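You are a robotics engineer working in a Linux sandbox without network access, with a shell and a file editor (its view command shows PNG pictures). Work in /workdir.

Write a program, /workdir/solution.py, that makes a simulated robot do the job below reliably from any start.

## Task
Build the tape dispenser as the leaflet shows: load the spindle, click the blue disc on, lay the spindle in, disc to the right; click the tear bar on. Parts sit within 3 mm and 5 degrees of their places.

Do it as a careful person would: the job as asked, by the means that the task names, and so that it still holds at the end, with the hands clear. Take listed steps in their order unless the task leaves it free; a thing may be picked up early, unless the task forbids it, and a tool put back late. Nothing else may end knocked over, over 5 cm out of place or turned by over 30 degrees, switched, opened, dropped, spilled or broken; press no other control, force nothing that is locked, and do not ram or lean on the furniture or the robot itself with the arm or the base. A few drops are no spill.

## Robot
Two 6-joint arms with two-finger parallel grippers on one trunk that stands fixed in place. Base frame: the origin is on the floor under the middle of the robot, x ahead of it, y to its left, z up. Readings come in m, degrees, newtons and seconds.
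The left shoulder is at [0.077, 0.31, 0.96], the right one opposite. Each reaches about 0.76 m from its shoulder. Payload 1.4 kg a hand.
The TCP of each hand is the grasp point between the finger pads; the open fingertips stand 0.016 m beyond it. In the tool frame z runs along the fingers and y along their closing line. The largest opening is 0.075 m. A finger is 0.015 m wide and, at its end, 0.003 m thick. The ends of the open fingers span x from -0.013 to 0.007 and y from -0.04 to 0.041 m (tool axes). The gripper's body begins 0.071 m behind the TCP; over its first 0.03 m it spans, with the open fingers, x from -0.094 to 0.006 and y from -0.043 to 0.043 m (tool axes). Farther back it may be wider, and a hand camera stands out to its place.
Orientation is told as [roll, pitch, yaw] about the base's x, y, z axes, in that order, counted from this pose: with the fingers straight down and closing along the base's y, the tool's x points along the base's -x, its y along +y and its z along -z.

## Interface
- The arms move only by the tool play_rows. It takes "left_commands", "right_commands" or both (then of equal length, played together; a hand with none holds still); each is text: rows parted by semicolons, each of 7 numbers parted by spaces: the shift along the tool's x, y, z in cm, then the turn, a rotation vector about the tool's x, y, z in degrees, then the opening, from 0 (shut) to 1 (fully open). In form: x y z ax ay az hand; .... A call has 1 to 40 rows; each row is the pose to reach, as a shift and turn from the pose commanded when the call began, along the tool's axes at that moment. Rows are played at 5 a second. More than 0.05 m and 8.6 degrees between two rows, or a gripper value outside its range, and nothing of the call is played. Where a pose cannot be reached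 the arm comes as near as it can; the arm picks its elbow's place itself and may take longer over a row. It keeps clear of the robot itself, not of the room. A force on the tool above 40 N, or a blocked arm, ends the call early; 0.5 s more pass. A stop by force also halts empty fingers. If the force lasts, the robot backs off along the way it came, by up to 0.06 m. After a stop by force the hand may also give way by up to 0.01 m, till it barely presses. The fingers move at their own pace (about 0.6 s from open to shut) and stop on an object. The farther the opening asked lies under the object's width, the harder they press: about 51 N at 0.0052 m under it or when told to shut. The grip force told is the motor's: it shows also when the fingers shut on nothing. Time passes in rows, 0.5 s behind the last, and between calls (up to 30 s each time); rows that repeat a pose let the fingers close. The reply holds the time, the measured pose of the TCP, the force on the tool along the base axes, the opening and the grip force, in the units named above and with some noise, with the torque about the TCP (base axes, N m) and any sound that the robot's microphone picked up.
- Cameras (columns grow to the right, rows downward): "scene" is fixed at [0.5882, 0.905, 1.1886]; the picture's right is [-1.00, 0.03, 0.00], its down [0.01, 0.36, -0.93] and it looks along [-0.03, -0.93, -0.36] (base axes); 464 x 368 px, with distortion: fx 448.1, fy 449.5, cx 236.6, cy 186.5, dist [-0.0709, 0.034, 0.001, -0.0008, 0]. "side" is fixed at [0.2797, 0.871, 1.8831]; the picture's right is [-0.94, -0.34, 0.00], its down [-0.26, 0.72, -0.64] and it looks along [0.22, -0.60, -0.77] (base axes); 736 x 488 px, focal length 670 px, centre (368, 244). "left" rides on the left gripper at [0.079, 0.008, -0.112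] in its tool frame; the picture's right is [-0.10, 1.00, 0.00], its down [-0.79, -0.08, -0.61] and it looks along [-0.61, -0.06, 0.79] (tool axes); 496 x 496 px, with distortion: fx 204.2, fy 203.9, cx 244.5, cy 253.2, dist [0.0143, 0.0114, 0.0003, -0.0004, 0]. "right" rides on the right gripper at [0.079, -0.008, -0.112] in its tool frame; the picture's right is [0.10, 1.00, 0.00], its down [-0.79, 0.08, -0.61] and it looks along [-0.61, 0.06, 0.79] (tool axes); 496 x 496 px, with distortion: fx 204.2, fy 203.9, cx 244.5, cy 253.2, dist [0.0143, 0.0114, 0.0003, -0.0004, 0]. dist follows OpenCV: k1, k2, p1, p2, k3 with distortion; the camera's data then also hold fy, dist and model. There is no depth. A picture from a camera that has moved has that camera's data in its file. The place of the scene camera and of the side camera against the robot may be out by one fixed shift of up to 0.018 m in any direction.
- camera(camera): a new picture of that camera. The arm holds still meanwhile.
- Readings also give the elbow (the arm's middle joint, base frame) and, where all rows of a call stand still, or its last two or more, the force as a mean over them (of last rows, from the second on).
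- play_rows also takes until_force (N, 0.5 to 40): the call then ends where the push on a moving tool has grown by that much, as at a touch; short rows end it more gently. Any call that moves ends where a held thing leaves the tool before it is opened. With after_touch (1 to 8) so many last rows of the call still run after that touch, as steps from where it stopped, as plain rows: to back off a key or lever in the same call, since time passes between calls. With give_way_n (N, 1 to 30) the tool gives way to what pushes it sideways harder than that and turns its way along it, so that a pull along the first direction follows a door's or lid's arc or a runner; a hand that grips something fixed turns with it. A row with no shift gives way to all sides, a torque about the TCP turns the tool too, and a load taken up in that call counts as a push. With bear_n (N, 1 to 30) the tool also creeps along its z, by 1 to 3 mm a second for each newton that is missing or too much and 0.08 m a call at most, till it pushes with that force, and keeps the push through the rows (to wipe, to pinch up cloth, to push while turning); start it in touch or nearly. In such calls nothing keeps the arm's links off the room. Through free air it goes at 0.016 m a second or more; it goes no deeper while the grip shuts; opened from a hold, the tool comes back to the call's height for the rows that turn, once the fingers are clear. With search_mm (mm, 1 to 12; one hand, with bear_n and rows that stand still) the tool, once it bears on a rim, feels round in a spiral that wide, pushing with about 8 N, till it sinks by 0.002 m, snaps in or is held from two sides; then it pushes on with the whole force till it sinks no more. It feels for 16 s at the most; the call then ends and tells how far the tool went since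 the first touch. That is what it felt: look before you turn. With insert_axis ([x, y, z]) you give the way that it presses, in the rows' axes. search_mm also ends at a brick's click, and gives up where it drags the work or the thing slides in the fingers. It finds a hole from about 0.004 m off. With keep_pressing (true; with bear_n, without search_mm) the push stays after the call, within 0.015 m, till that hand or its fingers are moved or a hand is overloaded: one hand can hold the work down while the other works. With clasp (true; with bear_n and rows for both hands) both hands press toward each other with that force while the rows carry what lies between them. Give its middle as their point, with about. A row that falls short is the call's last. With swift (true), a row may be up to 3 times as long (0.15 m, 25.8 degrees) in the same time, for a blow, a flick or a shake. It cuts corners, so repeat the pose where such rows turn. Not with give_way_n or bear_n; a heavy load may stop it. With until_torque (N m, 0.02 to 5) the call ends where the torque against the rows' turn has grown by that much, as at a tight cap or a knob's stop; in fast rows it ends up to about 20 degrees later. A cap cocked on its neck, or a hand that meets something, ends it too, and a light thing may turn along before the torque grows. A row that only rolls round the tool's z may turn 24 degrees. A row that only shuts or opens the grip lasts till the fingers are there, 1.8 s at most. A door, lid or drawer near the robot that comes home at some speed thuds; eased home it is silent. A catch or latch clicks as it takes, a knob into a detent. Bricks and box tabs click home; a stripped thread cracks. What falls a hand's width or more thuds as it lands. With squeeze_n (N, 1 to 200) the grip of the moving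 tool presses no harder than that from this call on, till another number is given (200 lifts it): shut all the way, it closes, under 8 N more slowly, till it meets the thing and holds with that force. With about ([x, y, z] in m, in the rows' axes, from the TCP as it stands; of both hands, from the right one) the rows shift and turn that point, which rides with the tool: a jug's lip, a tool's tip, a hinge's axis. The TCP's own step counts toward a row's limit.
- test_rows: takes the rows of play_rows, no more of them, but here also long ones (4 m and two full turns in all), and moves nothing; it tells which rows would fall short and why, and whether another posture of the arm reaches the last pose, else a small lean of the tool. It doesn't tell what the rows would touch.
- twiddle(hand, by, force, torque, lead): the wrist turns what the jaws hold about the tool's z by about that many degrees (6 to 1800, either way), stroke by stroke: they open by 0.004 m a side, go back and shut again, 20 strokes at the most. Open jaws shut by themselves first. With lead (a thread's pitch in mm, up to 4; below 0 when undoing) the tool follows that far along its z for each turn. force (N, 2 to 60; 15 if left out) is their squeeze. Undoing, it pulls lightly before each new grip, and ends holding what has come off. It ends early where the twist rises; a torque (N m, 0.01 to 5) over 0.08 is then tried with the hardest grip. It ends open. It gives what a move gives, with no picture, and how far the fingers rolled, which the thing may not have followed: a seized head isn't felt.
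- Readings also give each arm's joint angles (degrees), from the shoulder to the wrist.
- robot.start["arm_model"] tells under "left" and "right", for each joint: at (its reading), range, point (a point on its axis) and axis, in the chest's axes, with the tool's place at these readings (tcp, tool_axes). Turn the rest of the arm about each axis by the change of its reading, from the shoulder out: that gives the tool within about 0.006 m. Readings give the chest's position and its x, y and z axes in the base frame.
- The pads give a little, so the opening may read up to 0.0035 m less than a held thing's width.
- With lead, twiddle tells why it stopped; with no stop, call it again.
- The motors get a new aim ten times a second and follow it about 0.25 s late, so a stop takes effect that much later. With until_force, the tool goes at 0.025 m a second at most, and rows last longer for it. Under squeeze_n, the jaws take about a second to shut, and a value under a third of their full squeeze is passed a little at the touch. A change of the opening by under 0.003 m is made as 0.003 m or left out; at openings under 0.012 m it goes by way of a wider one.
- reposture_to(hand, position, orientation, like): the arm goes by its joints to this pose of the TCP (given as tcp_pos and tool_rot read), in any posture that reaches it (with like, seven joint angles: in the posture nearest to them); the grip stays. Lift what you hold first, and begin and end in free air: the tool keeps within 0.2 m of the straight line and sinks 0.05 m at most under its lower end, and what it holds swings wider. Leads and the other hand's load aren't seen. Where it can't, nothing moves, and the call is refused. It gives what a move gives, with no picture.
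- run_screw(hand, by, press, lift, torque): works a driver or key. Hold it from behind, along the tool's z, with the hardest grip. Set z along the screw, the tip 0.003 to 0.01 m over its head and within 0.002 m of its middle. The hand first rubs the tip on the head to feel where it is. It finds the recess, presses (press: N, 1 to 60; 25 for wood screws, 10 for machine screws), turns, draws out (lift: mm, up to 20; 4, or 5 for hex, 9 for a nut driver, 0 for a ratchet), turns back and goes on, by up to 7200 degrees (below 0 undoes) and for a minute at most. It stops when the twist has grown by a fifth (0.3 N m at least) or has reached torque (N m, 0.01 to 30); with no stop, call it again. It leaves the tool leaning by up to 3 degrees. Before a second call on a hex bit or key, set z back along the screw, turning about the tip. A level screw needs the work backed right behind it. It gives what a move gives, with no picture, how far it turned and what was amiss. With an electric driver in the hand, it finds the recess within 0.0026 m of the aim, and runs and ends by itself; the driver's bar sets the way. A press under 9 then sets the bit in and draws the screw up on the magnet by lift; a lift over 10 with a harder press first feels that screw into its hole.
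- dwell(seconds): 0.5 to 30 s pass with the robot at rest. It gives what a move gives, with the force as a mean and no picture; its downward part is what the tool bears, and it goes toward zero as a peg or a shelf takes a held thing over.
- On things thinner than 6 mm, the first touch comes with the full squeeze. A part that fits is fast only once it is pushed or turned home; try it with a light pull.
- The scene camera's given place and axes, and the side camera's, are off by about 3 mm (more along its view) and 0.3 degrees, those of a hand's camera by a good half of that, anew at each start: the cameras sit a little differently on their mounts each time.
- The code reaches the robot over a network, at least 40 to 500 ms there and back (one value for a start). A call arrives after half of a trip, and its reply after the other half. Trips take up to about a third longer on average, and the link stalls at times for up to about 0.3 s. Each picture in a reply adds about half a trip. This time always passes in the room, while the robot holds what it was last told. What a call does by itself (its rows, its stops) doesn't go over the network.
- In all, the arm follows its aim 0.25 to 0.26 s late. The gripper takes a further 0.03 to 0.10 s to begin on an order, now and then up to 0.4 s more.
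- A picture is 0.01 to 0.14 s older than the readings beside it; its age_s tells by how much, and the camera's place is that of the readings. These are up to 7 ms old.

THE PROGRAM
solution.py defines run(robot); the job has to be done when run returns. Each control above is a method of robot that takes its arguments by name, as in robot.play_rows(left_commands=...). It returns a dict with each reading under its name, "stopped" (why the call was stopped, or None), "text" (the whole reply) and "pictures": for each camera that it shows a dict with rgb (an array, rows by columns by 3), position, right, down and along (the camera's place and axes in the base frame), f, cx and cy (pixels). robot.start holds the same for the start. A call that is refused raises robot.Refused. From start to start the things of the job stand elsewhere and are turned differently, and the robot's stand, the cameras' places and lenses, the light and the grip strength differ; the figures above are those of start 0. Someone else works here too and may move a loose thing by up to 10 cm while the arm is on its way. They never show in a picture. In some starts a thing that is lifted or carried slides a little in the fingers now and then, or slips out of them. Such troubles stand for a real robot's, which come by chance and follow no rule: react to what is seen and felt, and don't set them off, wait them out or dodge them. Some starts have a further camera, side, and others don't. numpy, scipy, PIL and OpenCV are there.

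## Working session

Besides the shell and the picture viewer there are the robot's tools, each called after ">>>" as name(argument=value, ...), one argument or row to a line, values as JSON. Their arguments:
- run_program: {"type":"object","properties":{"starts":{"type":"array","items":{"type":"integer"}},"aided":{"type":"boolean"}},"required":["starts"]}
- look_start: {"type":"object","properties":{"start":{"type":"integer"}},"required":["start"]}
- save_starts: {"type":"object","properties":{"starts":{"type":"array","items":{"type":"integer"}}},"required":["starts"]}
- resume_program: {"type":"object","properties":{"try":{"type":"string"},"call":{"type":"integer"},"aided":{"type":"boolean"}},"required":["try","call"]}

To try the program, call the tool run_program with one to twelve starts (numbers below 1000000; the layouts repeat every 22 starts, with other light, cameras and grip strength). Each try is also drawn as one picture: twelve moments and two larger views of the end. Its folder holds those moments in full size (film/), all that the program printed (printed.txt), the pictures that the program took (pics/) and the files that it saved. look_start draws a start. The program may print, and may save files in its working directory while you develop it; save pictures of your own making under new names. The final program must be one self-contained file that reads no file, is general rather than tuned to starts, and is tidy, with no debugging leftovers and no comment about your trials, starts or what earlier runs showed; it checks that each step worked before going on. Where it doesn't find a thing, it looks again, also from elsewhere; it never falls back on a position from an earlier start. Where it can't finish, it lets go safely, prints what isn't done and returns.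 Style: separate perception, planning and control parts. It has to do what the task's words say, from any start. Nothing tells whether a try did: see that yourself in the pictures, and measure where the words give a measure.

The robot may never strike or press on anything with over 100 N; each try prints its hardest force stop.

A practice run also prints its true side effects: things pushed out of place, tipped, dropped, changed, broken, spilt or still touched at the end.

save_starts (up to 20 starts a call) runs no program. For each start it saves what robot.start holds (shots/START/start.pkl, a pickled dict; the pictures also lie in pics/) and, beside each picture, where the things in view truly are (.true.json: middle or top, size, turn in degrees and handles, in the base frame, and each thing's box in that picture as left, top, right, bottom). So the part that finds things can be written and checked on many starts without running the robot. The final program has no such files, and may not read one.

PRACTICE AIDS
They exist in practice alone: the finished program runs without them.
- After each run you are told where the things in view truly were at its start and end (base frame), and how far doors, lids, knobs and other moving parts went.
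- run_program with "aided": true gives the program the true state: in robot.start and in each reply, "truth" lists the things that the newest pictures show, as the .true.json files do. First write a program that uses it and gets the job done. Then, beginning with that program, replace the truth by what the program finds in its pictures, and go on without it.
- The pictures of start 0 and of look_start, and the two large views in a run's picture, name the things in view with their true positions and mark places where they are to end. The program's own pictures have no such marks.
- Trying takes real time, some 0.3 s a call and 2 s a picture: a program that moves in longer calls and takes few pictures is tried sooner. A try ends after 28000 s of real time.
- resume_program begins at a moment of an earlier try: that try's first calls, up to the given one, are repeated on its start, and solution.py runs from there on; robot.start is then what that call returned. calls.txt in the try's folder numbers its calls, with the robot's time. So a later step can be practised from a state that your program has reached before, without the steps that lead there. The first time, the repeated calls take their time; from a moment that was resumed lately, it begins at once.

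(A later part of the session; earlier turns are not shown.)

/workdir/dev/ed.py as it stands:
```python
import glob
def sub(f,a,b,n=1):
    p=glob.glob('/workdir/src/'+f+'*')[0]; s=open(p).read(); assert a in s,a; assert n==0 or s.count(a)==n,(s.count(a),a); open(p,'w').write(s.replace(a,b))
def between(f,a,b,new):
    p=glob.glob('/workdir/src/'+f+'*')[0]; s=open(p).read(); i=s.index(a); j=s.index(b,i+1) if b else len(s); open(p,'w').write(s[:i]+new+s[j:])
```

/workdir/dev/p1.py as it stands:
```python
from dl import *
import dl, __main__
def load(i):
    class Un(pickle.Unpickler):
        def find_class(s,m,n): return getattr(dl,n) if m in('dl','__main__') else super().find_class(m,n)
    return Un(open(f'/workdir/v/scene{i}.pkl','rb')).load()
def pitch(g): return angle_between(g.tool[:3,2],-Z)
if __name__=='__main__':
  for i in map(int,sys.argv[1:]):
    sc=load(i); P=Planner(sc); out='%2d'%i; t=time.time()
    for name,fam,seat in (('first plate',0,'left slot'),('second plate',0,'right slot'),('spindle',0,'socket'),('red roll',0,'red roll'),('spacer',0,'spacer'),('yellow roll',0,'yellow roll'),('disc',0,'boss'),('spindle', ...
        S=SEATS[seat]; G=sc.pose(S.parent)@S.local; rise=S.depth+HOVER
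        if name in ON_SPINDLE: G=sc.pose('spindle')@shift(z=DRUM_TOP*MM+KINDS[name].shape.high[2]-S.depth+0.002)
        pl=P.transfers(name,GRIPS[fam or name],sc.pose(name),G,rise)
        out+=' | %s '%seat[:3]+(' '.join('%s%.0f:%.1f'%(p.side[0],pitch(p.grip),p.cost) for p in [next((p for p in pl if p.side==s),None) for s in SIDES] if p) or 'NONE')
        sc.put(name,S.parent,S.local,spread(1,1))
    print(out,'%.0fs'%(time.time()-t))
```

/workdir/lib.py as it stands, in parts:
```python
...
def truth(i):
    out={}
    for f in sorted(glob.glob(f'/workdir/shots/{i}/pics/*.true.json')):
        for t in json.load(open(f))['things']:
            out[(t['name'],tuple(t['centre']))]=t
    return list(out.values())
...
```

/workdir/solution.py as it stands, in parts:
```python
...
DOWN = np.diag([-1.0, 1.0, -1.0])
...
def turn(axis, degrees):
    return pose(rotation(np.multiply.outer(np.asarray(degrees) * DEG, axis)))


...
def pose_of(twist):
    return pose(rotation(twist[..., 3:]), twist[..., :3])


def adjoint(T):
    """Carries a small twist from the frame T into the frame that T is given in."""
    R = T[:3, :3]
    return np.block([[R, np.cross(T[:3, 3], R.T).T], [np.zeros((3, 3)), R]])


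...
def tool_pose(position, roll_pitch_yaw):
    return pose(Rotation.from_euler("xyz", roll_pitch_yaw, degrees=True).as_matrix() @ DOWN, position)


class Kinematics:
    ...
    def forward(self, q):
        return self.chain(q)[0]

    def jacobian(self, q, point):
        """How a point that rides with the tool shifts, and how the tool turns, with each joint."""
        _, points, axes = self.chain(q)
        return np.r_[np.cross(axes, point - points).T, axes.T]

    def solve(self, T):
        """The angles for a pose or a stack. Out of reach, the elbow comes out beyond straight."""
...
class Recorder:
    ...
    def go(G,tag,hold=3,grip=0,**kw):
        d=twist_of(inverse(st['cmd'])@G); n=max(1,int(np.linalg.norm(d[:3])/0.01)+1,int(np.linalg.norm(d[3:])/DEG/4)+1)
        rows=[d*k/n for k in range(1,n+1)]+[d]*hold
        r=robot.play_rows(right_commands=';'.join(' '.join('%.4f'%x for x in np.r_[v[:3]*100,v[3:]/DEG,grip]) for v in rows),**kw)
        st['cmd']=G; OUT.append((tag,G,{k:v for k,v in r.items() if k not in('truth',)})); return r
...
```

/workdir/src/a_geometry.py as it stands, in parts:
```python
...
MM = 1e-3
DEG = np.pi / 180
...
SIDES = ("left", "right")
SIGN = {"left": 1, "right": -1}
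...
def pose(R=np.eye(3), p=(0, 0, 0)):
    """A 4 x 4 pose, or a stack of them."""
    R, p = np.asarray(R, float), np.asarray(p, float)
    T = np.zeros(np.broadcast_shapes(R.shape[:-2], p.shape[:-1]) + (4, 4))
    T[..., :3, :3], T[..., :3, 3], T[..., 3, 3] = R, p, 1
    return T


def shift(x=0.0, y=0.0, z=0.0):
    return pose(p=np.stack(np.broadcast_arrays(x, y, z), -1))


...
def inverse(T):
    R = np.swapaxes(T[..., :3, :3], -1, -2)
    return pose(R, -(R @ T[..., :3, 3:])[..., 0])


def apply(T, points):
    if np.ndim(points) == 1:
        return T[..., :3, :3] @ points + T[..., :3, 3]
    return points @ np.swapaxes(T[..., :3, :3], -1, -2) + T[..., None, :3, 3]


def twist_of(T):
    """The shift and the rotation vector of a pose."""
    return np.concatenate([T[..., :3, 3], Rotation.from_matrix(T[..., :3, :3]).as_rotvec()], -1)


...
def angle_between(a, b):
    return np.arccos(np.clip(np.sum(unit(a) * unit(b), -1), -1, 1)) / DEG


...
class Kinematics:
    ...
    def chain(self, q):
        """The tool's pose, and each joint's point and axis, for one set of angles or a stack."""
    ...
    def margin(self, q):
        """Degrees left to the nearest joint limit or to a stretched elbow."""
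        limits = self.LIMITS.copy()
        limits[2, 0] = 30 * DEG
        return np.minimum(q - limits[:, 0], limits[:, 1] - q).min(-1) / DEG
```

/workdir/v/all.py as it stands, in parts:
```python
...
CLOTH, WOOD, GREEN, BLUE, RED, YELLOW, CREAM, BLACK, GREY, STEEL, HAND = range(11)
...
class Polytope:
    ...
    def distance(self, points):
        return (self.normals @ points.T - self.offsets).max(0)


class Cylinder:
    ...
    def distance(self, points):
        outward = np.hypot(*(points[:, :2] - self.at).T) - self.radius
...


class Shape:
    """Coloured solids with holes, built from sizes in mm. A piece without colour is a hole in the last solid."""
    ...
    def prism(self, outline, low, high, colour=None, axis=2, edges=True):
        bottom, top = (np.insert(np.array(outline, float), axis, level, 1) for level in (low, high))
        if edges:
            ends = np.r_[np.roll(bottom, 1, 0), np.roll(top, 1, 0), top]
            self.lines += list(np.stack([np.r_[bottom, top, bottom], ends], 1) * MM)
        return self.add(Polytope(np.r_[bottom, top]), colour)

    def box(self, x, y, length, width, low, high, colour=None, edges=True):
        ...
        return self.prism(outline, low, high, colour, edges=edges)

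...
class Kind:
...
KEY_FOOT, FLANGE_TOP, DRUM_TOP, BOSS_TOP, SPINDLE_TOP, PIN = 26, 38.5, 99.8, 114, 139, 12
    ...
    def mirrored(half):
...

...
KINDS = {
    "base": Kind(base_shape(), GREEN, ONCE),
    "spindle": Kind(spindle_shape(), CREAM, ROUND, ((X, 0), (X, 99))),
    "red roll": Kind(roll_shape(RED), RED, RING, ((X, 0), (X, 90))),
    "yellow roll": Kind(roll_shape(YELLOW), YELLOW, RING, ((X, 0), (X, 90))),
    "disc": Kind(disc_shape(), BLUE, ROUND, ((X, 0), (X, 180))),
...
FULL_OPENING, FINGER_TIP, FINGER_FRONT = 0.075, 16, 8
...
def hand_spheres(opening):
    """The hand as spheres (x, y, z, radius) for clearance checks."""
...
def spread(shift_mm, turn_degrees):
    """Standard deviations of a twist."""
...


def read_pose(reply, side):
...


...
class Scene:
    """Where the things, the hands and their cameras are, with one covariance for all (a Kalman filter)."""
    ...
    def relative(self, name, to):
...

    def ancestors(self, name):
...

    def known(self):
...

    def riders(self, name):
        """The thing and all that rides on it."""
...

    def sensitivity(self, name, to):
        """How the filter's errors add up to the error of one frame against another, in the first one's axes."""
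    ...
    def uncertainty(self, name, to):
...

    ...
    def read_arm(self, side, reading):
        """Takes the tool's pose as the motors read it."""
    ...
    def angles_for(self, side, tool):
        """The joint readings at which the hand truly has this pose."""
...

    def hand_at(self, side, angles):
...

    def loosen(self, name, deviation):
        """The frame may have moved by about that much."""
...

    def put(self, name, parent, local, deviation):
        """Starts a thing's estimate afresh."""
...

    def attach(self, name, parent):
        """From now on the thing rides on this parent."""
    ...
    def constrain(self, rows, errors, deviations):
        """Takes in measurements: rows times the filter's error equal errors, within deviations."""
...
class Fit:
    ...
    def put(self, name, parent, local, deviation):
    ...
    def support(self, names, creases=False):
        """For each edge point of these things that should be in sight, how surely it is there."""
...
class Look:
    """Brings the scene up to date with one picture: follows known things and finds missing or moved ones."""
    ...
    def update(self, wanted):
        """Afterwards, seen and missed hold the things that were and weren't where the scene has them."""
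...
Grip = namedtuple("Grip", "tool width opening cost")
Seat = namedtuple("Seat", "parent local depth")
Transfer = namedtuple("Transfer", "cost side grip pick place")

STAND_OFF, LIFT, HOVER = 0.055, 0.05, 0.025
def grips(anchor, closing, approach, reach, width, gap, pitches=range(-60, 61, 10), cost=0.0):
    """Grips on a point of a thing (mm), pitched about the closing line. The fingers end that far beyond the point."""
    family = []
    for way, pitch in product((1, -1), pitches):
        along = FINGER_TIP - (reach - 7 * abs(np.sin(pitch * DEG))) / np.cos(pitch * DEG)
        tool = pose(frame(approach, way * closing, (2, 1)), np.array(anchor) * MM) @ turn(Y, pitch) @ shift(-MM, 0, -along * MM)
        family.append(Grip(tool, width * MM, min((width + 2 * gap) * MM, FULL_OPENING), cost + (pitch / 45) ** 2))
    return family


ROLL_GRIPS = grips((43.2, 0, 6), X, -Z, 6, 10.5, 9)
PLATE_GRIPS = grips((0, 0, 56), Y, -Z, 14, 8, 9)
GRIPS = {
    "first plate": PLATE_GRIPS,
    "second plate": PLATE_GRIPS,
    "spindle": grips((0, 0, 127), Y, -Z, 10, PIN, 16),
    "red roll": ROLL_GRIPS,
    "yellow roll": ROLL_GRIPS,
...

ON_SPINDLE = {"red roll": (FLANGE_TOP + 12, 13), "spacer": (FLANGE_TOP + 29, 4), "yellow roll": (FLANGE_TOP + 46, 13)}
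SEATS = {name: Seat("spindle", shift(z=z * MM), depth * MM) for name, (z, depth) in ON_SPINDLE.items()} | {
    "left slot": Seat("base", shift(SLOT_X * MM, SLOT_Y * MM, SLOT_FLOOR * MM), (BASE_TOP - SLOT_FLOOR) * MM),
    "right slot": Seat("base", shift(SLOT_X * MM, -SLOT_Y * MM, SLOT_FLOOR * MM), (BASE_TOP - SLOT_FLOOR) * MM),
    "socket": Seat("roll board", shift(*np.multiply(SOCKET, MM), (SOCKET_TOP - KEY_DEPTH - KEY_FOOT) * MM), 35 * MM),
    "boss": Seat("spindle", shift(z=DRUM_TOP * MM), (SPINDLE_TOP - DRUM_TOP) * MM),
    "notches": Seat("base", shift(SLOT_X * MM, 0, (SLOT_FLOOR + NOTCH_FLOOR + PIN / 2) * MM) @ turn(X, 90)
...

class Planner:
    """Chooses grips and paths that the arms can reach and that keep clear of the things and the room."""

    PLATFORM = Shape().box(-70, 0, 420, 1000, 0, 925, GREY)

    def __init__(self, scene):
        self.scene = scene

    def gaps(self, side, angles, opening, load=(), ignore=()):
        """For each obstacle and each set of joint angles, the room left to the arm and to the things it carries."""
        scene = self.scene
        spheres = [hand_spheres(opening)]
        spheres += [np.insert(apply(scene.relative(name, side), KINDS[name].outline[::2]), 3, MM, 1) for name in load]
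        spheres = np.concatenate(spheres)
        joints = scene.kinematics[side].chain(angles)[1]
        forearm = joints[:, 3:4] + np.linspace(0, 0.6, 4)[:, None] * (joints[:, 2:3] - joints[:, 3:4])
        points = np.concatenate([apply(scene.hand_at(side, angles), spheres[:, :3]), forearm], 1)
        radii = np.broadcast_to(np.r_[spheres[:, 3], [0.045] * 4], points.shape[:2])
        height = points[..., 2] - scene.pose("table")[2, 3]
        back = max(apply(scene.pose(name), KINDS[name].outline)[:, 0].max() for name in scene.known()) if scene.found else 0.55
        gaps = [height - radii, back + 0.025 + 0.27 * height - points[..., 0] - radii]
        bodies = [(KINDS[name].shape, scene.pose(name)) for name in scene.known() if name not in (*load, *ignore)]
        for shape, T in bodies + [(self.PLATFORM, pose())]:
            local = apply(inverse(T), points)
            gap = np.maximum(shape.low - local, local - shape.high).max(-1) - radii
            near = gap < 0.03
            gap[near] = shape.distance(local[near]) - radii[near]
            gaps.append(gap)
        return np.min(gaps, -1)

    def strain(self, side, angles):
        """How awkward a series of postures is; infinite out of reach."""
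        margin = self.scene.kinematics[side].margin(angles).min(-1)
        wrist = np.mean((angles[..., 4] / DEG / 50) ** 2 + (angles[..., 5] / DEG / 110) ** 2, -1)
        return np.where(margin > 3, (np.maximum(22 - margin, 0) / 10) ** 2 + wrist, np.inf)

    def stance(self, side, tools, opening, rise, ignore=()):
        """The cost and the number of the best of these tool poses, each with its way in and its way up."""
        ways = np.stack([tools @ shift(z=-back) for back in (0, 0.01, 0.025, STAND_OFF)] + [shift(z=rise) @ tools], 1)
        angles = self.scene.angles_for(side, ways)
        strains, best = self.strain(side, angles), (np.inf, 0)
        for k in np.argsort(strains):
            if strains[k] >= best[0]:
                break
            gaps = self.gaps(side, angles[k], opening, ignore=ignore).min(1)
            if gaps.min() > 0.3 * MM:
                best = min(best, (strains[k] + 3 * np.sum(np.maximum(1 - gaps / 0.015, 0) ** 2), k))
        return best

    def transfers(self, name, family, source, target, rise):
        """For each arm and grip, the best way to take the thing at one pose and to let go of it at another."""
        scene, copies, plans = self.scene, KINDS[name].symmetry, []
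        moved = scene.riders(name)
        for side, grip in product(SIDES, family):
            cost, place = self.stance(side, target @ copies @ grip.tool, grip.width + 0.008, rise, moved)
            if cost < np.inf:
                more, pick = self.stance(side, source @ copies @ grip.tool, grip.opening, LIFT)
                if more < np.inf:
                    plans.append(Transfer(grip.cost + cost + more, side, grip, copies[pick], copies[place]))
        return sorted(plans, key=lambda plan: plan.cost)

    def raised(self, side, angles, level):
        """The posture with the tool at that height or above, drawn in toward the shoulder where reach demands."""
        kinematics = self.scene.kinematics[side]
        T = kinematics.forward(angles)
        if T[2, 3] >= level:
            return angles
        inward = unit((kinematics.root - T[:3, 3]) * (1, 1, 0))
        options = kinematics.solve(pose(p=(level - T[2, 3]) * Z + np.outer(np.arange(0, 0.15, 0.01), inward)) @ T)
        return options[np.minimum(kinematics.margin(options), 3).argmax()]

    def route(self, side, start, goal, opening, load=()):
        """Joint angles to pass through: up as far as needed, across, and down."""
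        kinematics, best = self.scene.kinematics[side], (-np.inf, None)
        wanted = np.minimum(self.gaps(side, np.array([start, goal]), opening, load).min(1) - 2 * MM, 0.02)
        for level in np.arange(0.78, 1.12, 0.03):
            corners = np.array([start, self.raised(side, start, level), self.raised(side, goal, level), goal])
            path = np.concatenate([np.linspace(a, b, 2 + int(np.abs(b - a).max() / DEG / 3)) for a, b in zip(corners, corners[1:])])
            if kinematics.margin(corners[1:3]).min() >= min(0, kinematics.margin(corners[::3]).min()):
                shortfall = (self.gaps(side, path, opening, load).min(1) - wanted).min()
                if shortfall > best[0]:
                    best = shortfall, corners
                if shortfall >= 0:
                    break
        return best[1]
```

```bash
cd /workdir/dev; export OMP_NUM_THREADS=1 OPENBLAS_NUM_THREADS=1; cat > p2.py <<'EOF'
from p1 import *
def why(P,side,tools,opening,rise,ignore=()):
    sc=P.scene; ways=np.stack([tools@shift(z=-b) for b in (0,0.01,0.025,STAND_OFF)]+[shift(z=rise)@tools],1); A=sc.angles_for(side,ways)
    m=sc.kinematics[side].margin(A).min(-1); k=m.argmax()
    if m[k]<3: return 'reach%.0f'%m[k]
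    g=P.gaps(side,A[k],opening,ignore=ignore).min(1); names=['table','wall']+[n for n in sc.known() if n not in ignore]+['plat']
    return 'm%.0f %s %.0f'%(m[k],names[g.argmin()][:7],g.min()*1000)
for i,name,seat in eval(sys.argv[1]):
    sc=load(i); P=Planner(sc); S=SEATS[seat]; G=sc.pose(S.parent)@S.local; C=KINDS[name].symmetry
    print(i,name,seat,sc.pose(name)[:3,3],G[:3,3],'yaw %.0f'%(twist_of(G)[5]/DEG),'yaw0 %.0f'%(np.arctan2(*sc.pose(name)[1::-1,1])/DEG))
    for side in SIDES:
        for g in GRIPS[name]:
            a=why(P,side,sc.pose(name)@C@g.tool,g.opening,LIFT); b=why(P,side,G@C@g.tool,g.width+.008,S.depth+HOVER,[name])
            if not b.startswith('reach') and (name!='tear bar' or not a.startswith('reach')) and g.tool[:3,1].sum()>0: print('   ',side,'%.0f w%.0f'%(pitch(g),g.width*1000),'pick',a,'| place',b)
EOF
python p2.py "((1,'first plate','right slot'),(4,'first plate','left slot'),(16,'first plate','right slot'),(16,'first plate','left slot'),(18,'first plate','right slot'),(1,'tear bar','ridge'),(12,'tear bar','ridge'))"
```

```text
1 first plate right slot [ 0.49 -0.16  0.76] [0.5  0.08 0.76] yaw 176 yaw0 91
    left 60 w8 pick m31 tear ba 3 | place m40 spindle -13
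    left 50 w8 pick m14 first p 7 | place m50 spindle -10
    left 40 w8 pick reach-16 | place m62 spindle -6
    left 30 w8 pick reach-16 | place m60 spindle 5
    left 20 w8 pick reach-16 | place m44 spindle 18
    left 10 w8 pick reach-16 | place m24 base 20
    right 60 w8 pick m35 tear ba 3 | place m39 spindle -13
    right 50 w8 pick m46 first p 7 | place m24 spindle -10
4 first plate left slot [ 0.48 -0.14  0.76] [0.58 0.07 0.76] yaw -4 yaw0 90
    left 60 w8 pick m30 first p 7 | place m64 base -13
    left 50 w8 pick m11 first p 7 | place m55 base -13
    left 40 w8 pick reach-15 | place m39 base -9
    left 30 w8 pick reach-15 | place m14 base 7
    right 60 w8 pick m32 first p 7 | place m29 base -13
    right 50 w8 pick m42 first p 7 | place m8 base -13
16 first plate right slot [ 0.54 -0.09  0.76] [0.58 0.02 0.76] yaw -14 yaw0 90
    left 60 w8 pick m38 disc 7 | place m63 base -12
    left 50 w8 pick m21 first p 7 | place m50 base -12
    left 40 w8 pick reach-15 | place m32 base -9
    right 60 w8 pick m53 disc 7 | place m33 base -12
    right 50 w8 pick m63 first p 7 | place m16 base -12
16 first plate left slot [ 0.54 -0.09  0.76] [0.61 0.11 0.76] yaw -14 yaw0 90
    left 60 w8 pick m38 disc 7 | place m60 base -13
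    left 50 w8 pick m21 first p 7 | place m58 base -13
    left 40 w8 pick reach-15 | place m42 base -9
    left 30 w8 pick reach-15 | place m17 base 7
18 first plate right slot [ 0.54 -0.13  0.76] [ 0.6  -0.04  0.76] yaw -5 yaw0 91
    left 60 w8 pick m16 first p 7 | place m40 base -13
    left 50 w8 pick reach-16 | place m23 base -13
    right 60 w8 pick m43 first p 7 | place m50 base -13
    right 50 w8 pick m53 first p 7 | place m45 base -13
    right 40 w8 pick m67 first p 7 | place m27 base -9
1 tear bar ridge [ 0.3  -0.16  0.76] [0.62 0.02 0.84] yaw 176 yaw0 -118
    left 60 w70 pick m43 plat -45 | place m56 base 4
    left 50 w70 pick m51 plat -38 | place m41 base 4
    left 40 w70 pick m59 plat -26 | place m17 base 4
    right 60 w70 pick m18 plat -45 | place m18 base 4
12 tear bar ridge [ 0.39 -0.25  0.76] [ 0.56 -0.01  0.84] yaw 167 yaw0 -93
    right 50 w70 pick m5 table -1 | place m30 base 4
    right 40 w70 pick m17 table -1 | place m4 base 4
```

```bash
cd /workdir; ls runs/009_start2/film; python - <<'EOF'
import lib,numpy as np,glob
from PIL import Image
f=sorted(glob.glob('runs/009_start2/film/*'))
print([ (x.split('/')[-1],Image.open(x).size) for x in f])
EOF
```

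```text
00_0s.png
01_6s.png
02_17s.png
03_22s.png
04_31s.png
05_42s.png
06_48s.png
07_61s.png
08_67s.png
09_75s.png
10_87s.png
11_87s.png
[('00_0s.png', (640, 400)), ('01_6s.png', (640, 400)), ('02_17s.png', (640, 400)), ('03_22s.png', (640, 400)), ('04_31s.png', (640, 400)), ('05_42s.png', (640, 400)), ('06_48s.png', (640, 400)), ('07_61s.png', (640, 400)), ('08_67s.png', (640, 400)), ('09_75s.png', (640, 400)), ('10_87s.png', (640, 400)), ('11_87s.png', (640, 400))]
```

```bash
cd /workdir/dev; export OMP_NUM_THREADS=1 OPENBLAS_NUM_THREADS=1; python - <<'EOF'
from ed import *
sub('f','cost + (pitch / 45) ** 2','cost + (pitch / 35) ** 2')
sub('f','PLATE_GRIPS = grips((0, 0, 56), Y, -Z, 14, 8, 9)','PLATE_GRIPS = grips((0, 0, 58), Y, -Z, 14, 8, 9) + grips((13, 0, 78), Y, -Z, 14, 8, 9, range(-55, 56, 10), cost=1)')
sub('f','"cost side grip pick place"','"cost side grip copy"')
between('f','class Planner',"    def raised(",'''class Planner:
    """Chooses grips and paths that the arms can reach and that keep clear of the things and the room."""

    # The robot's platform and the other arm, where it is parked.
    ROBOT = {side: Shape().box(-70, 0, 420, 1000, 0, 925, GREY).box(150, -SIGN[side] * 480, 330, 240, 1000, 1400, GREY)
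             for side in SIDES}

    def __init__(self, scene):
        self.scene = scene

    def gaps(self, side, angles, opening, load=(), ignore=()):
        """For each obstacle, the least room left to the arm and to what it carries at any of these joint angles."""
        scene = self.scene
        spheres = [hand_spheres(opening)]
        spheres += [np.insert(apply(scene.relative(name, side), KINDS[name].outline[::2]), 3, MM, 1) for name in load]
        spheres = np.concatenate(spheres)
        joints = scene.kinematics[side].chain(angles)[1]
        forearm = joints[:, 3:4] + np.linspace(0, 0.6, 4)[:, None] * (joints[:, 2:3] - joints[:, 3:4])
        points = np.concatenate([apply(scene.hand_at(side, angles), spheres[:, :3]), forearm], 1).reshape(-1, 3)
        radii = np.tile(np.r_[spheres[:, 3], [0.045] * 4], len(angles))
        height = points[:, 2] - scene.pose("table")[2, 3]
        back = max((apply(scene.pose(name), KINDS[name].outline)[:, 0].max() for name in scene.known()), default=0.55)
        gaps = {"table": (height - radii).min(), "leaflet": (back + 0.025 + 0.27 * height - points[:, 0] - radii).min()}
        bodies = {name: (KINDS[name].shape, scene.pose(name)) for name in scene.known() if name not in (*load, *ignore)}
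        for name, (shape, T) in (bodies | {"robot": (self.ROBOT[side], pose())}).items():
            local = apply(inverse(T), points)
            near = np.maximum(shape.low - local, local - shape.high).max(-1) - radii < 0.03
            gaps[name] = (shape.distance(local[near]) - radii[near]).min(initial=0.03)
        return gaps

    def strain(self, side, angles):
        """How awkward a series of postures is; infinite out of reach."""
        margin = self.scene.kinematics[side].margin(angles).min(-1)
        wrist = np.mean((angles[..., 4] / DEG / 50) ** 2 + (angles[..., 5] / DEG / 110) ** 2, -1)
        return np.where(margin > 3, (np.maximum(22 - margin, 0) / 10) ** 2 + wrist, np.inf)

    def stance(self, side, tools, opening, rise, work, ignore=()):
        """The cost and the number of the best of these tool poses, each with its way in and its way up.

        The fingers may come close to the work; from all else the arm had better keep a distance.
        """
        ways = np.stack([tools @ shift(z=-back) for back in (0, 0.01, 0.025, STAND_OFF)] + [shift(z=rise) @ tools], 1)
        angles = self.scene.angles_for(side, ways)
        strains, best = self.strain(side, angles), (np.inf, 0)
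        for k in np.argsort(strains):
            if strains[k] >= best[0]:
                break
            gaps = self.gaps(side, angles[k], opening, ignore=ignore)
            crowding = sum(max(1 - gap / (0.004 if name in work else 0.015), 0) ** 2 for name, gap in gaps.items())
            if min(gaps.values()) > 0:
                best = min(best, (strains[k] + 3 * crowding, k))
        return best

    def placing(self, side, name, tool, width, seat):
        """The cost and the pose of the best way to hold the thing in its seat, with the tool placed so on it."""
        poses = seat.local @ KINDS[name].symmetry
        cost, k = self.stance(side, shift(z=seat.short) @ self.scene.pose(seat.parent) @ poses @ tool, width + 0.008,
                              seat.depth - seat.short + HOVER, [seat.parent], self.scene.riders(name))
        return cost, poses[k]

    def picking(self, side, name, grip):
        """The cost of the best way to take the thing with this grip, and the tool's place on the thing."""
        tools = KINDS[name].symmetry @ grip.tool
        cost, k = self.stance(side, self.scene.pose(name) @ tools, grip.opening, LIFT, self.scene.riders(name))
        return cost, tools[k]

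    def transfer(self, name, family, seat, sides=SIDES):
        """The best arm and grip to bring the thing into its seat, or None."""
        best = Transfer(np.inf, None, None)
        for grip, side in product(sorted(family, key=lambda grip: grip.cost), sides):
            cost = grip.cost
            if cost < best.cost:
                more, tool = self.picking(side, name, grip)
                cost += more
            if cost < best.cost:
                cost += self.placing(side, name, grip.tool, grip.width, seat)[0]
            if cost < best.cost:
                best = Transfer(cost, side, grip._replace(tool=tool))
        return best if best.side else None

''')
sub('f','"cost side grip copy"','"cost side grip"')
sub('f','Seat = namedtuple("Seat", "parent local depth")','''# A thing enters its seat from above by depth; the fingers can take it only to within short of its place.
Seat = namedtuple("Seat", "parent local depth short", defaults=[0])''')
between('f','ON_SPINDLE =','    "left slot"','''RINGS = ("red roll", "spacer", "yellow roll")


def ring_seat(foot, height, gripped):
    depth = DRUM_TOP - foot
    return Seat("spindle", shift(z=(foot + height / 2) * MM), depth * MM, (depth - height + gripped + 1) * MM)


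SEATS = {
    "red roll": ring_seat(FLANGE_TOP, 24, 12),
    "spacer": ring_seat(FLANGE_TOP + 24, 10, 6.5),
    "yellow roll": ring_seat(FLANGE_TOP + 34, 24, 12),
''')
between('f','        wanted = np.minimum(','        for level in','''        ends = self.gaps(side, np.array([start, goal]), opening, load)
''')
sub('f','''                shortfall = (self.gaps(side, path, opening, load).min(1) - wanted).min()
''','''                gaps = self.gaps(side, path, opening, load)
                shortfall = min(gap - min(ends[name] - 2 * MM, 0.02) for name, gap in gaps.items())
''')
s=open('p1.py').read()
i=s.index("    for name,fam,seat in")
s=s[:i]+'''    for name,fam,seat in (('spindle',0,'socket'),('first plate',0,'left slot'),('second plate',0,'right slot'),('red roll',0,'red roll'),('spacer',0,'spacer'),('yellow roll',0,'yellow roll'),('disc',0,'boss'),('spindle','reel','notches'),('tear bar',0,'ridge')):
        S=SEATS[seat]; p=P.transfer(name,GRIPS[fam or name],S)
        out+=' | %s '%seat[:3]+('%s%2.0f:%4.1f'%(p.side[0],pitch(p.grip),p.cost) if p else 'NONE    ')
        sc.put(name,S.parent,S.local,spread(1,1))
    print(out,'%.0fs'%(time.time()-t))
'''
open('p1.py','w').write(s.replace("return angle_between(g.tool[:3,2],-Z)","return np.arccos(abs(g.tool[2,2]))/DEG"))
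EOF
python p1.py 0 1 2 3 4 5 6 7 8 9 10 > /tmp/a.txt & python p1.py 11 12 13 14 15 16 17 18 19 20 21 > /tmp/b.txt; wait; cat /tmp/a.txt /tmp/b.txt
```

```text
 0 | soc l10: 0.1 | lef r30: 1.0 | rig r20: 0.4 | red l10: 4.8 | spa l 0: 5.3 | yel l20: 4.9 | bos r40: 3.9 | not r40: 5.0 | rid r10: 3.8 4s
 1 | soc l10: 0.1 | lef r30: 1.1 | rig r50: 2.8 | red l 0: 4.7 | spa l 0: 3.1 | yel l10: 4.7 | bos r40: 4.4 | not l30: 4.8 | rid NONE     5s
 2 | soc l10: 0.1 | lef r30: 1.3 | rig r10: 0.4 | red l10: 4.7 | spa l 0: 3.1 | yel l10: 4.7 | bos l30: 3.8 | not r40: 5.0 | rid NONE     5s
 3 | soc l10: 0.1 | lef r20: 0.9 | rig r20: 0.4 | red l10: 4.7 | spa l 0: 3.3 | yel l10: 4.7 | bos l30: 4.0 | not r40: 4.9 | rid r10: 2.5 5s
 4 | soc l10: 0.1 | lef r55: 7.3 | rig r35: 2.3 | red l10: 4.7 | spa l 0: 5.2 | yel l10: 4.8 | bos r40: 4.1 | not r40: 5.2 | rid NONE     5s
 5 | soc l10: 0.1 | lef r10: 0.1 | rig r10: 0.1 | red l10: 4.7 | spa lnan: 5.1 | yel l10: 4.8 | bos r30: 3.5 | not l30: 4.7 | rid l40: 5.3 4s
 6 | soc l10: 0.2 | lef r45: 5.5 | rig r30: 0.9 | red l10: 4.7 | spa l 0: 6.5 | yel l30: 5.3 | bos r40: 3.9 | not r40: 4.9 | rid NONE     4s
 7 | soc l10: 0.1 | lef r30: 1.0 | rig r20: 0.4 | red l10: 4.8 | spa l 0: 5.1 | yel l10: 4.8 | bos r30: 3.2 | not r40: 5.1 | rid r10: 6.9 5s
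 8 | soc l20: 0.3 | lef r10: 0.1 | rig r20: 0.4 | red l10: 4.9 | spa l30: 6.6 | yel l20: 5.0 | bos r30: 3.1 | not l30: 5.1 | rid NONE     4s
 9 | soc l10: 0.1 | lef r35: 2.7 | rig r30: 0.9 | red l10: 4.7 | spa l 0: 3.9 | yel l10: 4.7 | bos r40: 4.0 | not r40: 5.2 | rid r50: 8.4 5s
10 | soc l10: 0.1 | lef r30: 1.0 | rig r10: 0.2 | red l10: 4.9 | spa l 0: 3.1 | yel l10: 4.9 | bos r30: 3.2 | not r40: 5.0 | rid r10: 3.3 5s
11 | soc l10: 0.1 | lef r20: 0.4 | rig r10: 0.1 | red l10: 4.7 | spa l 0: 5.1 | yel l10: 4.7 | bos r30: 3.2 | not r40: 4.9 | rid r10: 3.8 5s
12 | soc l10: 0.1 | lef r20: 1.0 | rig r40: 2.2 | red l10: 4.7 | spa l 0: 5.4 | yel l20: 4.9 | bos r50: 4.8 | not l40: 4.9 | rid NONE     4s
13 | soc l10: 0.2 | lef NONE     | rig r30: 1.3 | red l10: 4.7 | spa l20: 6.2 | yel l10: 4.7 | bos l40: 5.0 | not l60: 6.6 | rid r20: 3.1 4s
14 | soc l10: 0.1 | lef r30: 1.0 | rig r20: 0.4 | red l10: 5.0 | spa l 0: 5.2 | yel l10: 4.8 | bos r40: 4.8 | not r40: 5.0 | rid r10: 3.8 4s
15 | soc l10: 0.1 | lef r10: 0.1 | rig r10: 0.2 | red l 0: 4.8 | spa l 0: 5.0 | yel l10: 4.7 | bos r30: 3.2 | not l30: 4.7 | rid r40: 6.7 5s
16 | soc l10: 0.1 | lef l45: 6.8 | rig r55: 7.5 | red l10: 4.8 | spa l 0: 5.9 | yel l30: 5.3 | bos l30: 4.1 | not l60: 6.7 | rid l20: 5.4 4s
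17 | soc l10: 0.1 | lef r35: 2.3 | rig r30: 0.8 | red l10: 4.8 | spa lnan: 4.9 | yel l10: 4.8 | bos r40: 3.9 | not r40: 5.1 | rid r10: 4.6 5s
18 | soc l10: 0.1 | lef r55: 7.6 | rig r35: 2.6 | red l10: 4.7 | spa l 0: 5.6 | yel l10: 4.9 | bos l40: 4.6 | not r50: 5.8 | rid l40: 5.1 4s
19 | soc l10: 0.1 | lef r20: 0.4 | rig r10: 0.1 | red l10: 4.8 | spa l 0: 3.6 | yel l10: 4.7 | bos r10: 2.6 | not r40: 5.0 | rid r20: 4.0 6s
20 | soc l20: 0.3 | lef r20: 0.4 | rig r20: 0.3 | red l20: 4.8 | spa l30: 7.0 | yel l30: 5.3 | bos r30: 3.2 | not r40: 4.9 | rid NONE     3s
21 | soc l 0: 0.1 | lef r35: 2.4 | rig r20: 0.7 | red l10: 5.0 | spa l 0: 3.0 | yel l10: 4.8 | bos l30: 4.6 | not r40: 4.9 | rid NONE     5s/workdir/dev/p1.py:7: RuntimeWarning: invalid value encountered in arccos
  def pitch(g): return np.arccos(abs(g.tool[2,2]))/DEG
/workdir/dev/p1.py:7: RuntimeWarning: invalid value encountered in arccos
  def pitch(g): return np.arccos(abs(g.tool[2,2]))/DEG
```

```bash
cd /workdir/dev; export OMP_NUM_THREADS=1 OPENBLAS_NUM_THREADS=1; cat > /workdir/src/g_arm.py <<'EOF'


# ======================================================================================
# Control
# ======================================================================================

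class Setback(Exception):
    """A step didn't go as planned; the job takes stock and tries again."""


class Arm:
    """Moves one arm by its joints, allowing for their friction and their softness."""

    STIFFNESS = np.array([250, 320, 400, 15, 17, 15])  # N m per radian
    # How far each joint rests behind its command after turning backward, and forward. Refined while working.
    LAG = np.array([[-0.1, -0.35, 0.0, -0.5, -0.55, -0.55], [0.1, 0.1, 0.55, 0.55, 0.55, 0.8]]) * DEG
    ROW_SHIFT, ROW_TURN, ROWS_PER_CALL = 0.04, 6 * DEG, 26

    def __init__(self, robot, scene, side):
        self.robot, self.scene, self.side, self.kinematics = robot, scene, side, scene.kinematics[side]
        self.take(robot.start)
        self.command, self.command_known = self.angles, False
        self.opening, self.lag, self.preload = FULL_OPENING, self.LAG.copy(), np.zeros(6)

    @property
    def pose(self):
        return self.scene.pose(self.side)

    def take(self, reply):
        self.reading = read_pose(reply, self.side)
        self.angles = self.kinematics.solve(self.reading)
        self.force = np.array(reply.get(self.side + "_mean force", reply[self.side + "_contact_force"]))
        self.width = self.scene.opening[self.side] = reply[self.side + "_opening"]
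        self.scene.read_arm(self.side, self.reading)

    def synchronise(self):
        """Rows count from the commanded pose, which a stop leaves unknown. This sets it anew, in free air."""
        if not self.command_known:
            position, command = self.reading[:3, 3], self.angles
            orientation = Rotation.from_matrix(self.reading[:3, :3] @ DOWN).as_euler("xyz", degrees=True)
            try:
                self.take(self.robot.reposture_to(hand=self.side, position=position.tolist(), orientation=orientation.tolist()))
            except self.robot.Refused:
                return
            self.command, self.command_known = command, True

    def play(self, commands, **options):
        for first in range(0, len(commands), self.ROWS_PER_CALL):
            part = np.array(commands[first:first + self.ROWS_PER_CALL])
            twists = twist_of(inverse(self.kinematics.forward(self.command)) @ self.kinematics.forward(part))
            rows = np.c_[twists[:, :3] * 100, twists[:, 3:] / DEG, np.full(len(part), self.opening / FULL_OPENING)]
            text = ";".join(" ".join(f"{value:.4f}" for value in row) for row in rows)
            reply = self.robot.play_rows(**{self.side + "_commands": text}, **options)
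            self.take(reply)
            self.command = part[-1]
            if reply["stopped"]:
                self.command, self.command_known, self.preload = self.angles, False, np.zeros(6)
                raise Setback(f"the {self.side} arm stopped: {reply['stopped']}")
        return reply

    def timed(self, corners, pace):
        """One set of joint angles per row along the corners, starting and ending gently."""
        fine = np.concatenate([np.linspace(a, b, 20, endpoint=False) for a, b in zip(corners, corners[1:])] + [corners[-1:]])
        poses = self.kinematics.forward(fine)
        steps = twist_of(inverse(poses[:-1]) @ poses[1:])
        shifts, turns = np.linalg.norm(steps[:, :3], axis=1), np.linalg.norm(steps[:, 3:], axis=1)
        way = np.r_[0, np.cumsum(np.maximum(shifts / self.ROW_SHIFT, turns / self.ROW_TURN) + 1e-9)]
        time = np.linspace(0, 1, 3 + int(1.5 * way[-1] / pace))
        return np.stack([np.interp(way[-1] * time**2 * (3 - 2 * time), way, joint) for joint in fine.T], 1)

    def move(self, corners, pace=1.0, push=None):
        """Goes through these joint angles, and ends pushing with that force (base axes) if one is given."""
        path, preload = self.timed(np.array([self.angles, *corners]), pace), np.zeros(6)
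        if push is not None:
            preload = push @ self.kinematics.jacobian(path[-1], self.kinematics.forward(path[-1])[:3, 3])[:3] / self.STIFFNESS
        rows = max(len(path), 2 + int(np.abs(preload - self.preload).max() / (1.5 * DEG)))
        path = np.stack([np.interp(np.linspace(0, len(path) - 1, rows), np.arange(len(path)), joint) for joint in path.T], 1)
        offset, commands = self.command - self.angles - self.preload, []
        for before, angles, extra in zip(path, path[1:], np.linspace(self.preload, preload, rows)[1:]):
            offset = np.clip(offset + 8 * (angles - before), *self.lag)
            commands.append(angles + offset + extra)
        self.preload = preload
        self.play(commands + commands[-1:] * 2)
        return np.isclose(offset, self.lag)

    def glide(self, corners, pace=1.0):
        """A move through free air; where it ends tells more about the joints' lag."""
        in_use = self.move(corners, pace)
        error = np.clip(corners[-1] - self.angles, -DEG, DEG)
        self.lag = np.clip(self.lag + (0.25 + 0.35 * in_use) * error * in_use.any(0), -3 * DEG, 3 * DEG)
        self.lag.sort(0)

    def line(self, tool):
        """Joint angles along the straight way to a pose."""
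        step = twist_of(inverse(self.pose) @ tool)
        angles = self.scene.angles_for(self.side, self.pose @ pose_of(np.linspace(0, step, 5)[1:]))
        if self.kinematics.margin(angles).min() < -8:
            raise Setback(f"out of the {self.side} arm's reach")
        return angles

    def miss(self, tool):
        """How far the hand is from a pose, in base axes: its shift and its turn."""
        return (twist_of(inverse(self.pose) @ tool).reshape(2, 3) @ self.pose[:3, :3].T).ravel()

    def settle(self, tool, within=(1.5 * MM, 2.5 * MM), tries=4, pace=0.4):
        """Goes straight to a pose and corrects till it is met, sideways and in height."""
        for _ in range(tries):
            self.glide(self.line(tool), pace)
            miss = self.miss(tool)
            if np.linalg.norm(miss[:2]) < within[0] and abs(miss[2]) < within[1] and np.linalg.norm(miss[3:]) < DEG:
                break

    def grip(self, opening):
        self.opening = opening
        self.play([self.command] * 5)
EOF
cat > /workdir/src/h_hands.py <<'EOF'


class Hands:
    """The skills of both arms: looking, picking up, carrying, fitting and letting go."""

    # Places of the left hand, as x, y, z, pitch and inward yaw; the right hand's are mirrored.
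    PARK = (0.24, 0.45, 1.05, -20, 25)
    LOOKOUTS = ((0.26, 0.22, 1.07, -25, 0), (0.40, 0.12, 1.02, -12, 10), (0.42, 0.30, 1.01, -10, -10), (0.25, 0.26, 1.0, 0, 0))

    def __init__(self, robot):
        self.robot, self.scene = robot, Scene(robot.start)
        self.planner = Planner(self.scene)
        self.arms = {side: Arm(robot, self.scene, side) for side in SIDES}

    def look(self, arm, *wanted):
        for name in self.held(arm)[:1]:
            self.scene.loosen(name, spread(0.4, 0.7))
        picture = self.robot.camera(camera=arm.side)["pictures"][arm.side]
        return Look(self.scene, picture, arm.side).update(wanted)

    def held(self, arm):
        return sorted(self.scene.riders(arm.side), key=lambda name: len(self.scene.ancestors(name)))

    def travel(self, arm, goal):
        """Takes the arm to these joint angles, round all that is in the way."""
        arm.synchronise()
        arm.glide(self.planner.route(arm.side, arm.angles, goal, arm.width, self.held(arm))[1:])

    def station(self, arm, place):
        x, y, z, pitch, yaw = place
        goal = arm.kinematics.solve(tool_pose((x, SIGN[arm.side] * y, z), (0, pitch, -SIGN[arm.side] * yaw)))
        if np.abs(goal - arm.angles).max() > 3 * DEG:
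            self.travel(arm, goal)

    def use(self, side):
        """Parks the other arm and gives this one."""
        self.station(self.arms[SIDES[side == "left"]], self.PARK)
        return self.arms[side]

    def survey(self, *wanted):
        """Looks from one place after another till all these things have been seen."""
        missing = set(wanted)
        for place, side in product(self.LOOKOUTS, SIDES):
            arm = self.use(side)
            self.station(arm, place)
            missing -= self.look(arm, *missing).seen
            if not missing and place is not self.LOOKOUTS[0]:
                return
        raise Setback("can't see the " + ", ".join(sorted(missing)))

    def pick(self, name, plan):
        scene, grip, arm = self.scene, plan.grip, self.use(plan.side)
        arm.opening = FULL_OPENING
        self.travel(arm, scene.angles_for(arm.side, scene.pose(name) @ grip.tool @ shift(z=-STAND_OFF)))
        for back, opening in ((0.022, grip.opening), (0, grip.opening)):
            before = scene.pose(name) @ grip.tool
            if name not in self.look(arm, name).seen:
                raise Setback(f"the {name} isn't where it was")
            tool = scene.pose(name) @ grip.tool
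            moved = twist_of(inverse(before) @ tool)
            if np.linalg.norm(moved[:3]) > 0.015 or np.linalg.norm(moved[3:]) > 15 * DEG:
                raise Setback(f"the {name} has moved")
            arm.opening = opening
            if not back:
                arm.settle(tool @ shift(z=-0.022), tries=1)
            arm.settle(tool @ shift(z=-back), tries=3 if not back else 1, pace=0.25)
        arm.grip(0)
        if not -3.5 * MM < arm.width - grip.width < 2.5 * MM:
            raise Setback(f"the fingers didn't close on the {name}")
        scene.loosen(name, spread(1.5, 2))
        scene.attach(name, arm.side)
        rows = (adjoint(inverse(grip.tool)) @ scene.sensitivity(name, arm.side))[1::2]
        scene.constrain(rows, -twist_of(scene.relative(name, arm.side) @ grip.tool)[1::2], spread(0.3, 0.8)[1::2])
        self.look(arm)
        arm.move(arm.line(shift(z=LIFT) @ arm.pose), pace=0.3)
        self.look(arm)
        return arm

    def hover(self, arm, name, seat):
        """Brings the held thing over its seat. Gives the pose in the seat that it is headed for."""
        scene = self.scene
        cost, goal = self.planner.placing(arm.side, name, scene.relative(arm.side, name), arm.width, seat)

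        def tool(height):
            return shift(z=height) @ scene.pose(seat.parent) @ goal @ scene.relative(arm.side, name)

        self.travel(arm, scene.angles_for(arm.side, tool(seat.depth + HOVER)))
        self.look(arm, seat.parent)
        arm.settle(tool(seat.depth + 0.008), tries=2)
        self.look(arm, seat.parent)
        return goal
EOF
cat > harness.py <<'EOF'


# ---- development harness ----
import pickle as _pickle, time as _time, traceback as _tb, os as _os, sys as _sys, io as _io
np.set_printoptions(precision=1, suppress=True, linewidth=200)
_U = np.array([1000] * 3 + [1 / DEG] * 3)
_LOG = open('dev.txt', 'w')
def say(*a): print(*a, file=_LOG, flush=True)
class Recorder:
    def __init__(s, robot, first=0):
        s._r = robot; s.start = robot.start; s.Refused = robot.Refused; s.n = first; s.truth = {}; s.last = None
    def __getattr__(s, name):
        f = getattr(s._r, name)
        def call(**kw):
            s.n += 1
            try: rep = f(**kw)
            except s.Refused as e:
                say(s.n, name, 'REFUSED', e); raise
            s.last = rep
            if name == 'camera': s.truth = rep.get('truth') or {}
            else:
                extra = {k: v for k, v in rep.items() if not k.startswith(('left', 'right', 'chest', 'text', 'truth', 'pictures', 'time_s')) and v}
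                if extra: say('   !', s.n, extra)
            return rep
        return call
_CLASSES = {}
class _P(_pickle.Pickler):
    def persistent_id(s, o):
        if isinstance(o, Recorder): return 'robot'
        if isinstance(o, type) and globals().get(o.__name__) is o and o.__module__ == Scene.__module__: return 'class ' + o.__name__
    def reducer_override(s, o):
        if not isinstance(o, (type, Recorder)) and globals().get(type(o).__name__) is type(o) and type(o).__module__ == Scene.__module__:
            if isinstance(o, tuple): return type(o), tuple(o)
            import copyreg; return copyreg._reconstructor, (type(o), object, None), dict(vars(o))
        return NotImplemented
def dump(o, name):
    with open(name, 'wb') as f: _P(f).dump(o)
def load(name, robot=None):
    class Un(_pickle.Unpickler):
        def persistent_load(s, i): return robot if i == 'robot' else globals()[i[6:]]
    return Un(open(name, 'rb')).load()
def checkpoint(H, tag, **more):
    dump((H, more), 'ck_%03d.pkl' % H.robot.n); say('CHECKPOINT', H.robot.n, tag)
_look = Hands.look
def _dev_look(self, arm, *wanted):
    _os.makedirs('looks', exist_ok=True); before = _io.BytesIO(); _P(before).dump(self.scene); t = _time.time()
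    L = _look(self, arm, *wanted); n = self.robot.n
    dump((before.getvalue(), self.robot.last['pictures'][arm.side], arm.side, wanted, self.scene, self.robot.truth), 'looks/%03d.pkl' % n)
    sup = {m: L.fit.support([m]) for m in (*wanted, *self.held(arm)) if m in self.scene.found} if len(wanted) < 4 else {}
    say('%3d look %s %.1fs' % (n, arm.side[0], _time.time() - t), ' '.join('%s %d/%.2f' % (m, len(v), v.mean() if len(v) else 0) for m, v in sup.items()), 'MISSED %s' % L.missed if L.missed else '',
        *['| in hand %s' % (twist_of(self.scene.relative(m, arm.side))[:3] * 1000) for m in self.held(arm)[:1]])
    return L
Hands.look = _dev_look
_move = Arm.move
def _dev_move(self, corners, *a, **k):
    try: return _move(self, corners, *a, **k)
    finally:
        say('%3d move %s' % (self.robot.n, self.side[0]), 'at', self.pose[:3, 3] * 1000, 'miss', self.miss(self.scene.hand_at(self.side, corners[-1])) * _U, 'F', self.force, 'w %.1f' % (self.width * 1000))
Arm.move = _dev_move
def off(H, name, parent, goal):
    sc = H.scene; T = sc.relative(name, parent); G = sc.pose(parent)
    d = twist_of(inverse(goal) @ T); R = goal[:3, :3]; sd = np.sqrt(np.diag(sc.uncertainty(name, parent)))
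    return 'off %s sd %s' % (np.r_[R @ d[:3], R @ d[3:]] * _U, sd * _U)
def true(H, word): return [(t['centre'], t['yaw'], t['tilt']) for t in (H.robot.truth['things'] if isinstance(H.robot.truth, dict) and H.robot.truth else H.robot.truth) if t['name'] == word]
EOF
cat > e2.py <<'EOF'
def run(robot):
    robot = Recorder(robot); H = Hands(robot)
    try:
        H.survey(*KINDS); checkpoint(H, 'survey')
        name, seat = 'first plate', SEATS['left slot']
        plan = H.planner.transfer(name, GRIPS[name], seat); arm = H.pick(name, plan)
        goal = H.hover(arm, name, seat); say(off(H, name, seat.parent, goal)); checkpoint(H, 'hover', goal=goal, side=arm.side)
        for k in range(4):
            tool = shift(z=seat.depth + 0.003) @ H.scene.pose(seat.parent) @ goal @ H.scene.relative(arm.side, name)
            arm.settle(tool, within=(0.5 * MM, MM)); H.look(arm); say(off(H, name, seat.parent, goal))
        checkpoint(H, 'low', goal=goal, side=arm.side)
    except Exception: _tb.print_exc()
EOF
cat > build.sh <<'EOF'
#!/bin/bash
cd /workdir; cat src/*.py ${1:+dev/harness.py dev/$1} > solution.py; python -m py_compile solution.py
EOF
chmod +x build.sh; ./build.sh e2.py
```

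```text
(no output)
```

>>> run_program(
  starts=[3],
  aided=true,
)

```text
start 3: the program ran to its end; ended at 90 s after 46 calls; force stops 0; side effects: td side0 is still touched; picture: runs/010_start3/film.png
truly, at the start (base frame, m): dispenser base middle [0.426, 0.026, 0.798], turned -69.0 degrees; side plate middle [0.435, -0.142, 0.804], turned -90.0 degrees; side plate middle [0.435, -0.198, 0.804], turned -90.0 degrees; tape spindle middle [0.34, 0.2, 0.827], turned -90.0 degrees; red tape roll middle [0.333, 0.392, 0.772], turned 26.0 degrees; yellow tape roll middle [0.465, 0.32, 0.778], turned -90.0 degrees; spacer ring middle [0.465, 0.2, 0.771], turned -90.0 degrees; blue end disc middle [0.345, -0.17, 0.773], turned -90.0 degrees; tear bar middle [0.259, -0.242, 0.765], turned -107.0 degrees; side plate board middle [0.365, -0.17, 0.762], turned -90.0 degrees; tape roll board middle [0.4, 0.26, 0.772], turned -90.0 degrees; tape dispenser leaflet middle [0.721, 0.177, 0.883], turned -84.0 degrees
truly, at the end (base frame, m): dispenser base middle [0.426, 0.026, 0.798], turned -69.0 degrees; side plate middle [0.443, 0.086, 0.826], turned -70.0 degrees; side plate middle [0.435, -0.198, 0.804], turned -90.0 degrees; tape spindle middle [0.34, 0.2, 0.827], turned -90.0 degrees; red tape roll middle [0.333, 0.392, 0.772], turned 26.0 degrees; yellow tape roll middle [0.465, 0.32, 0.778], turned -90.0 degrees; spacer ring middle [0.465, 0.2, 0.771], turned -90.0 degrees; blue end disc middle [0.345, -0.17, 0.773], turned -90.0 degrees; tear bar middle [0.259, -0.242, 0.765], turned -107.0 degrees; tape roll board middle [0.4, 0.26, 0.772], turned -90.0 degrees; side plate board middle [0.365, -0.17, 0.762], turned -90.0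 degrees; tape dispenser leaflet middle [0.721, 0.177, 0.883], turned -84.0 degrees
```

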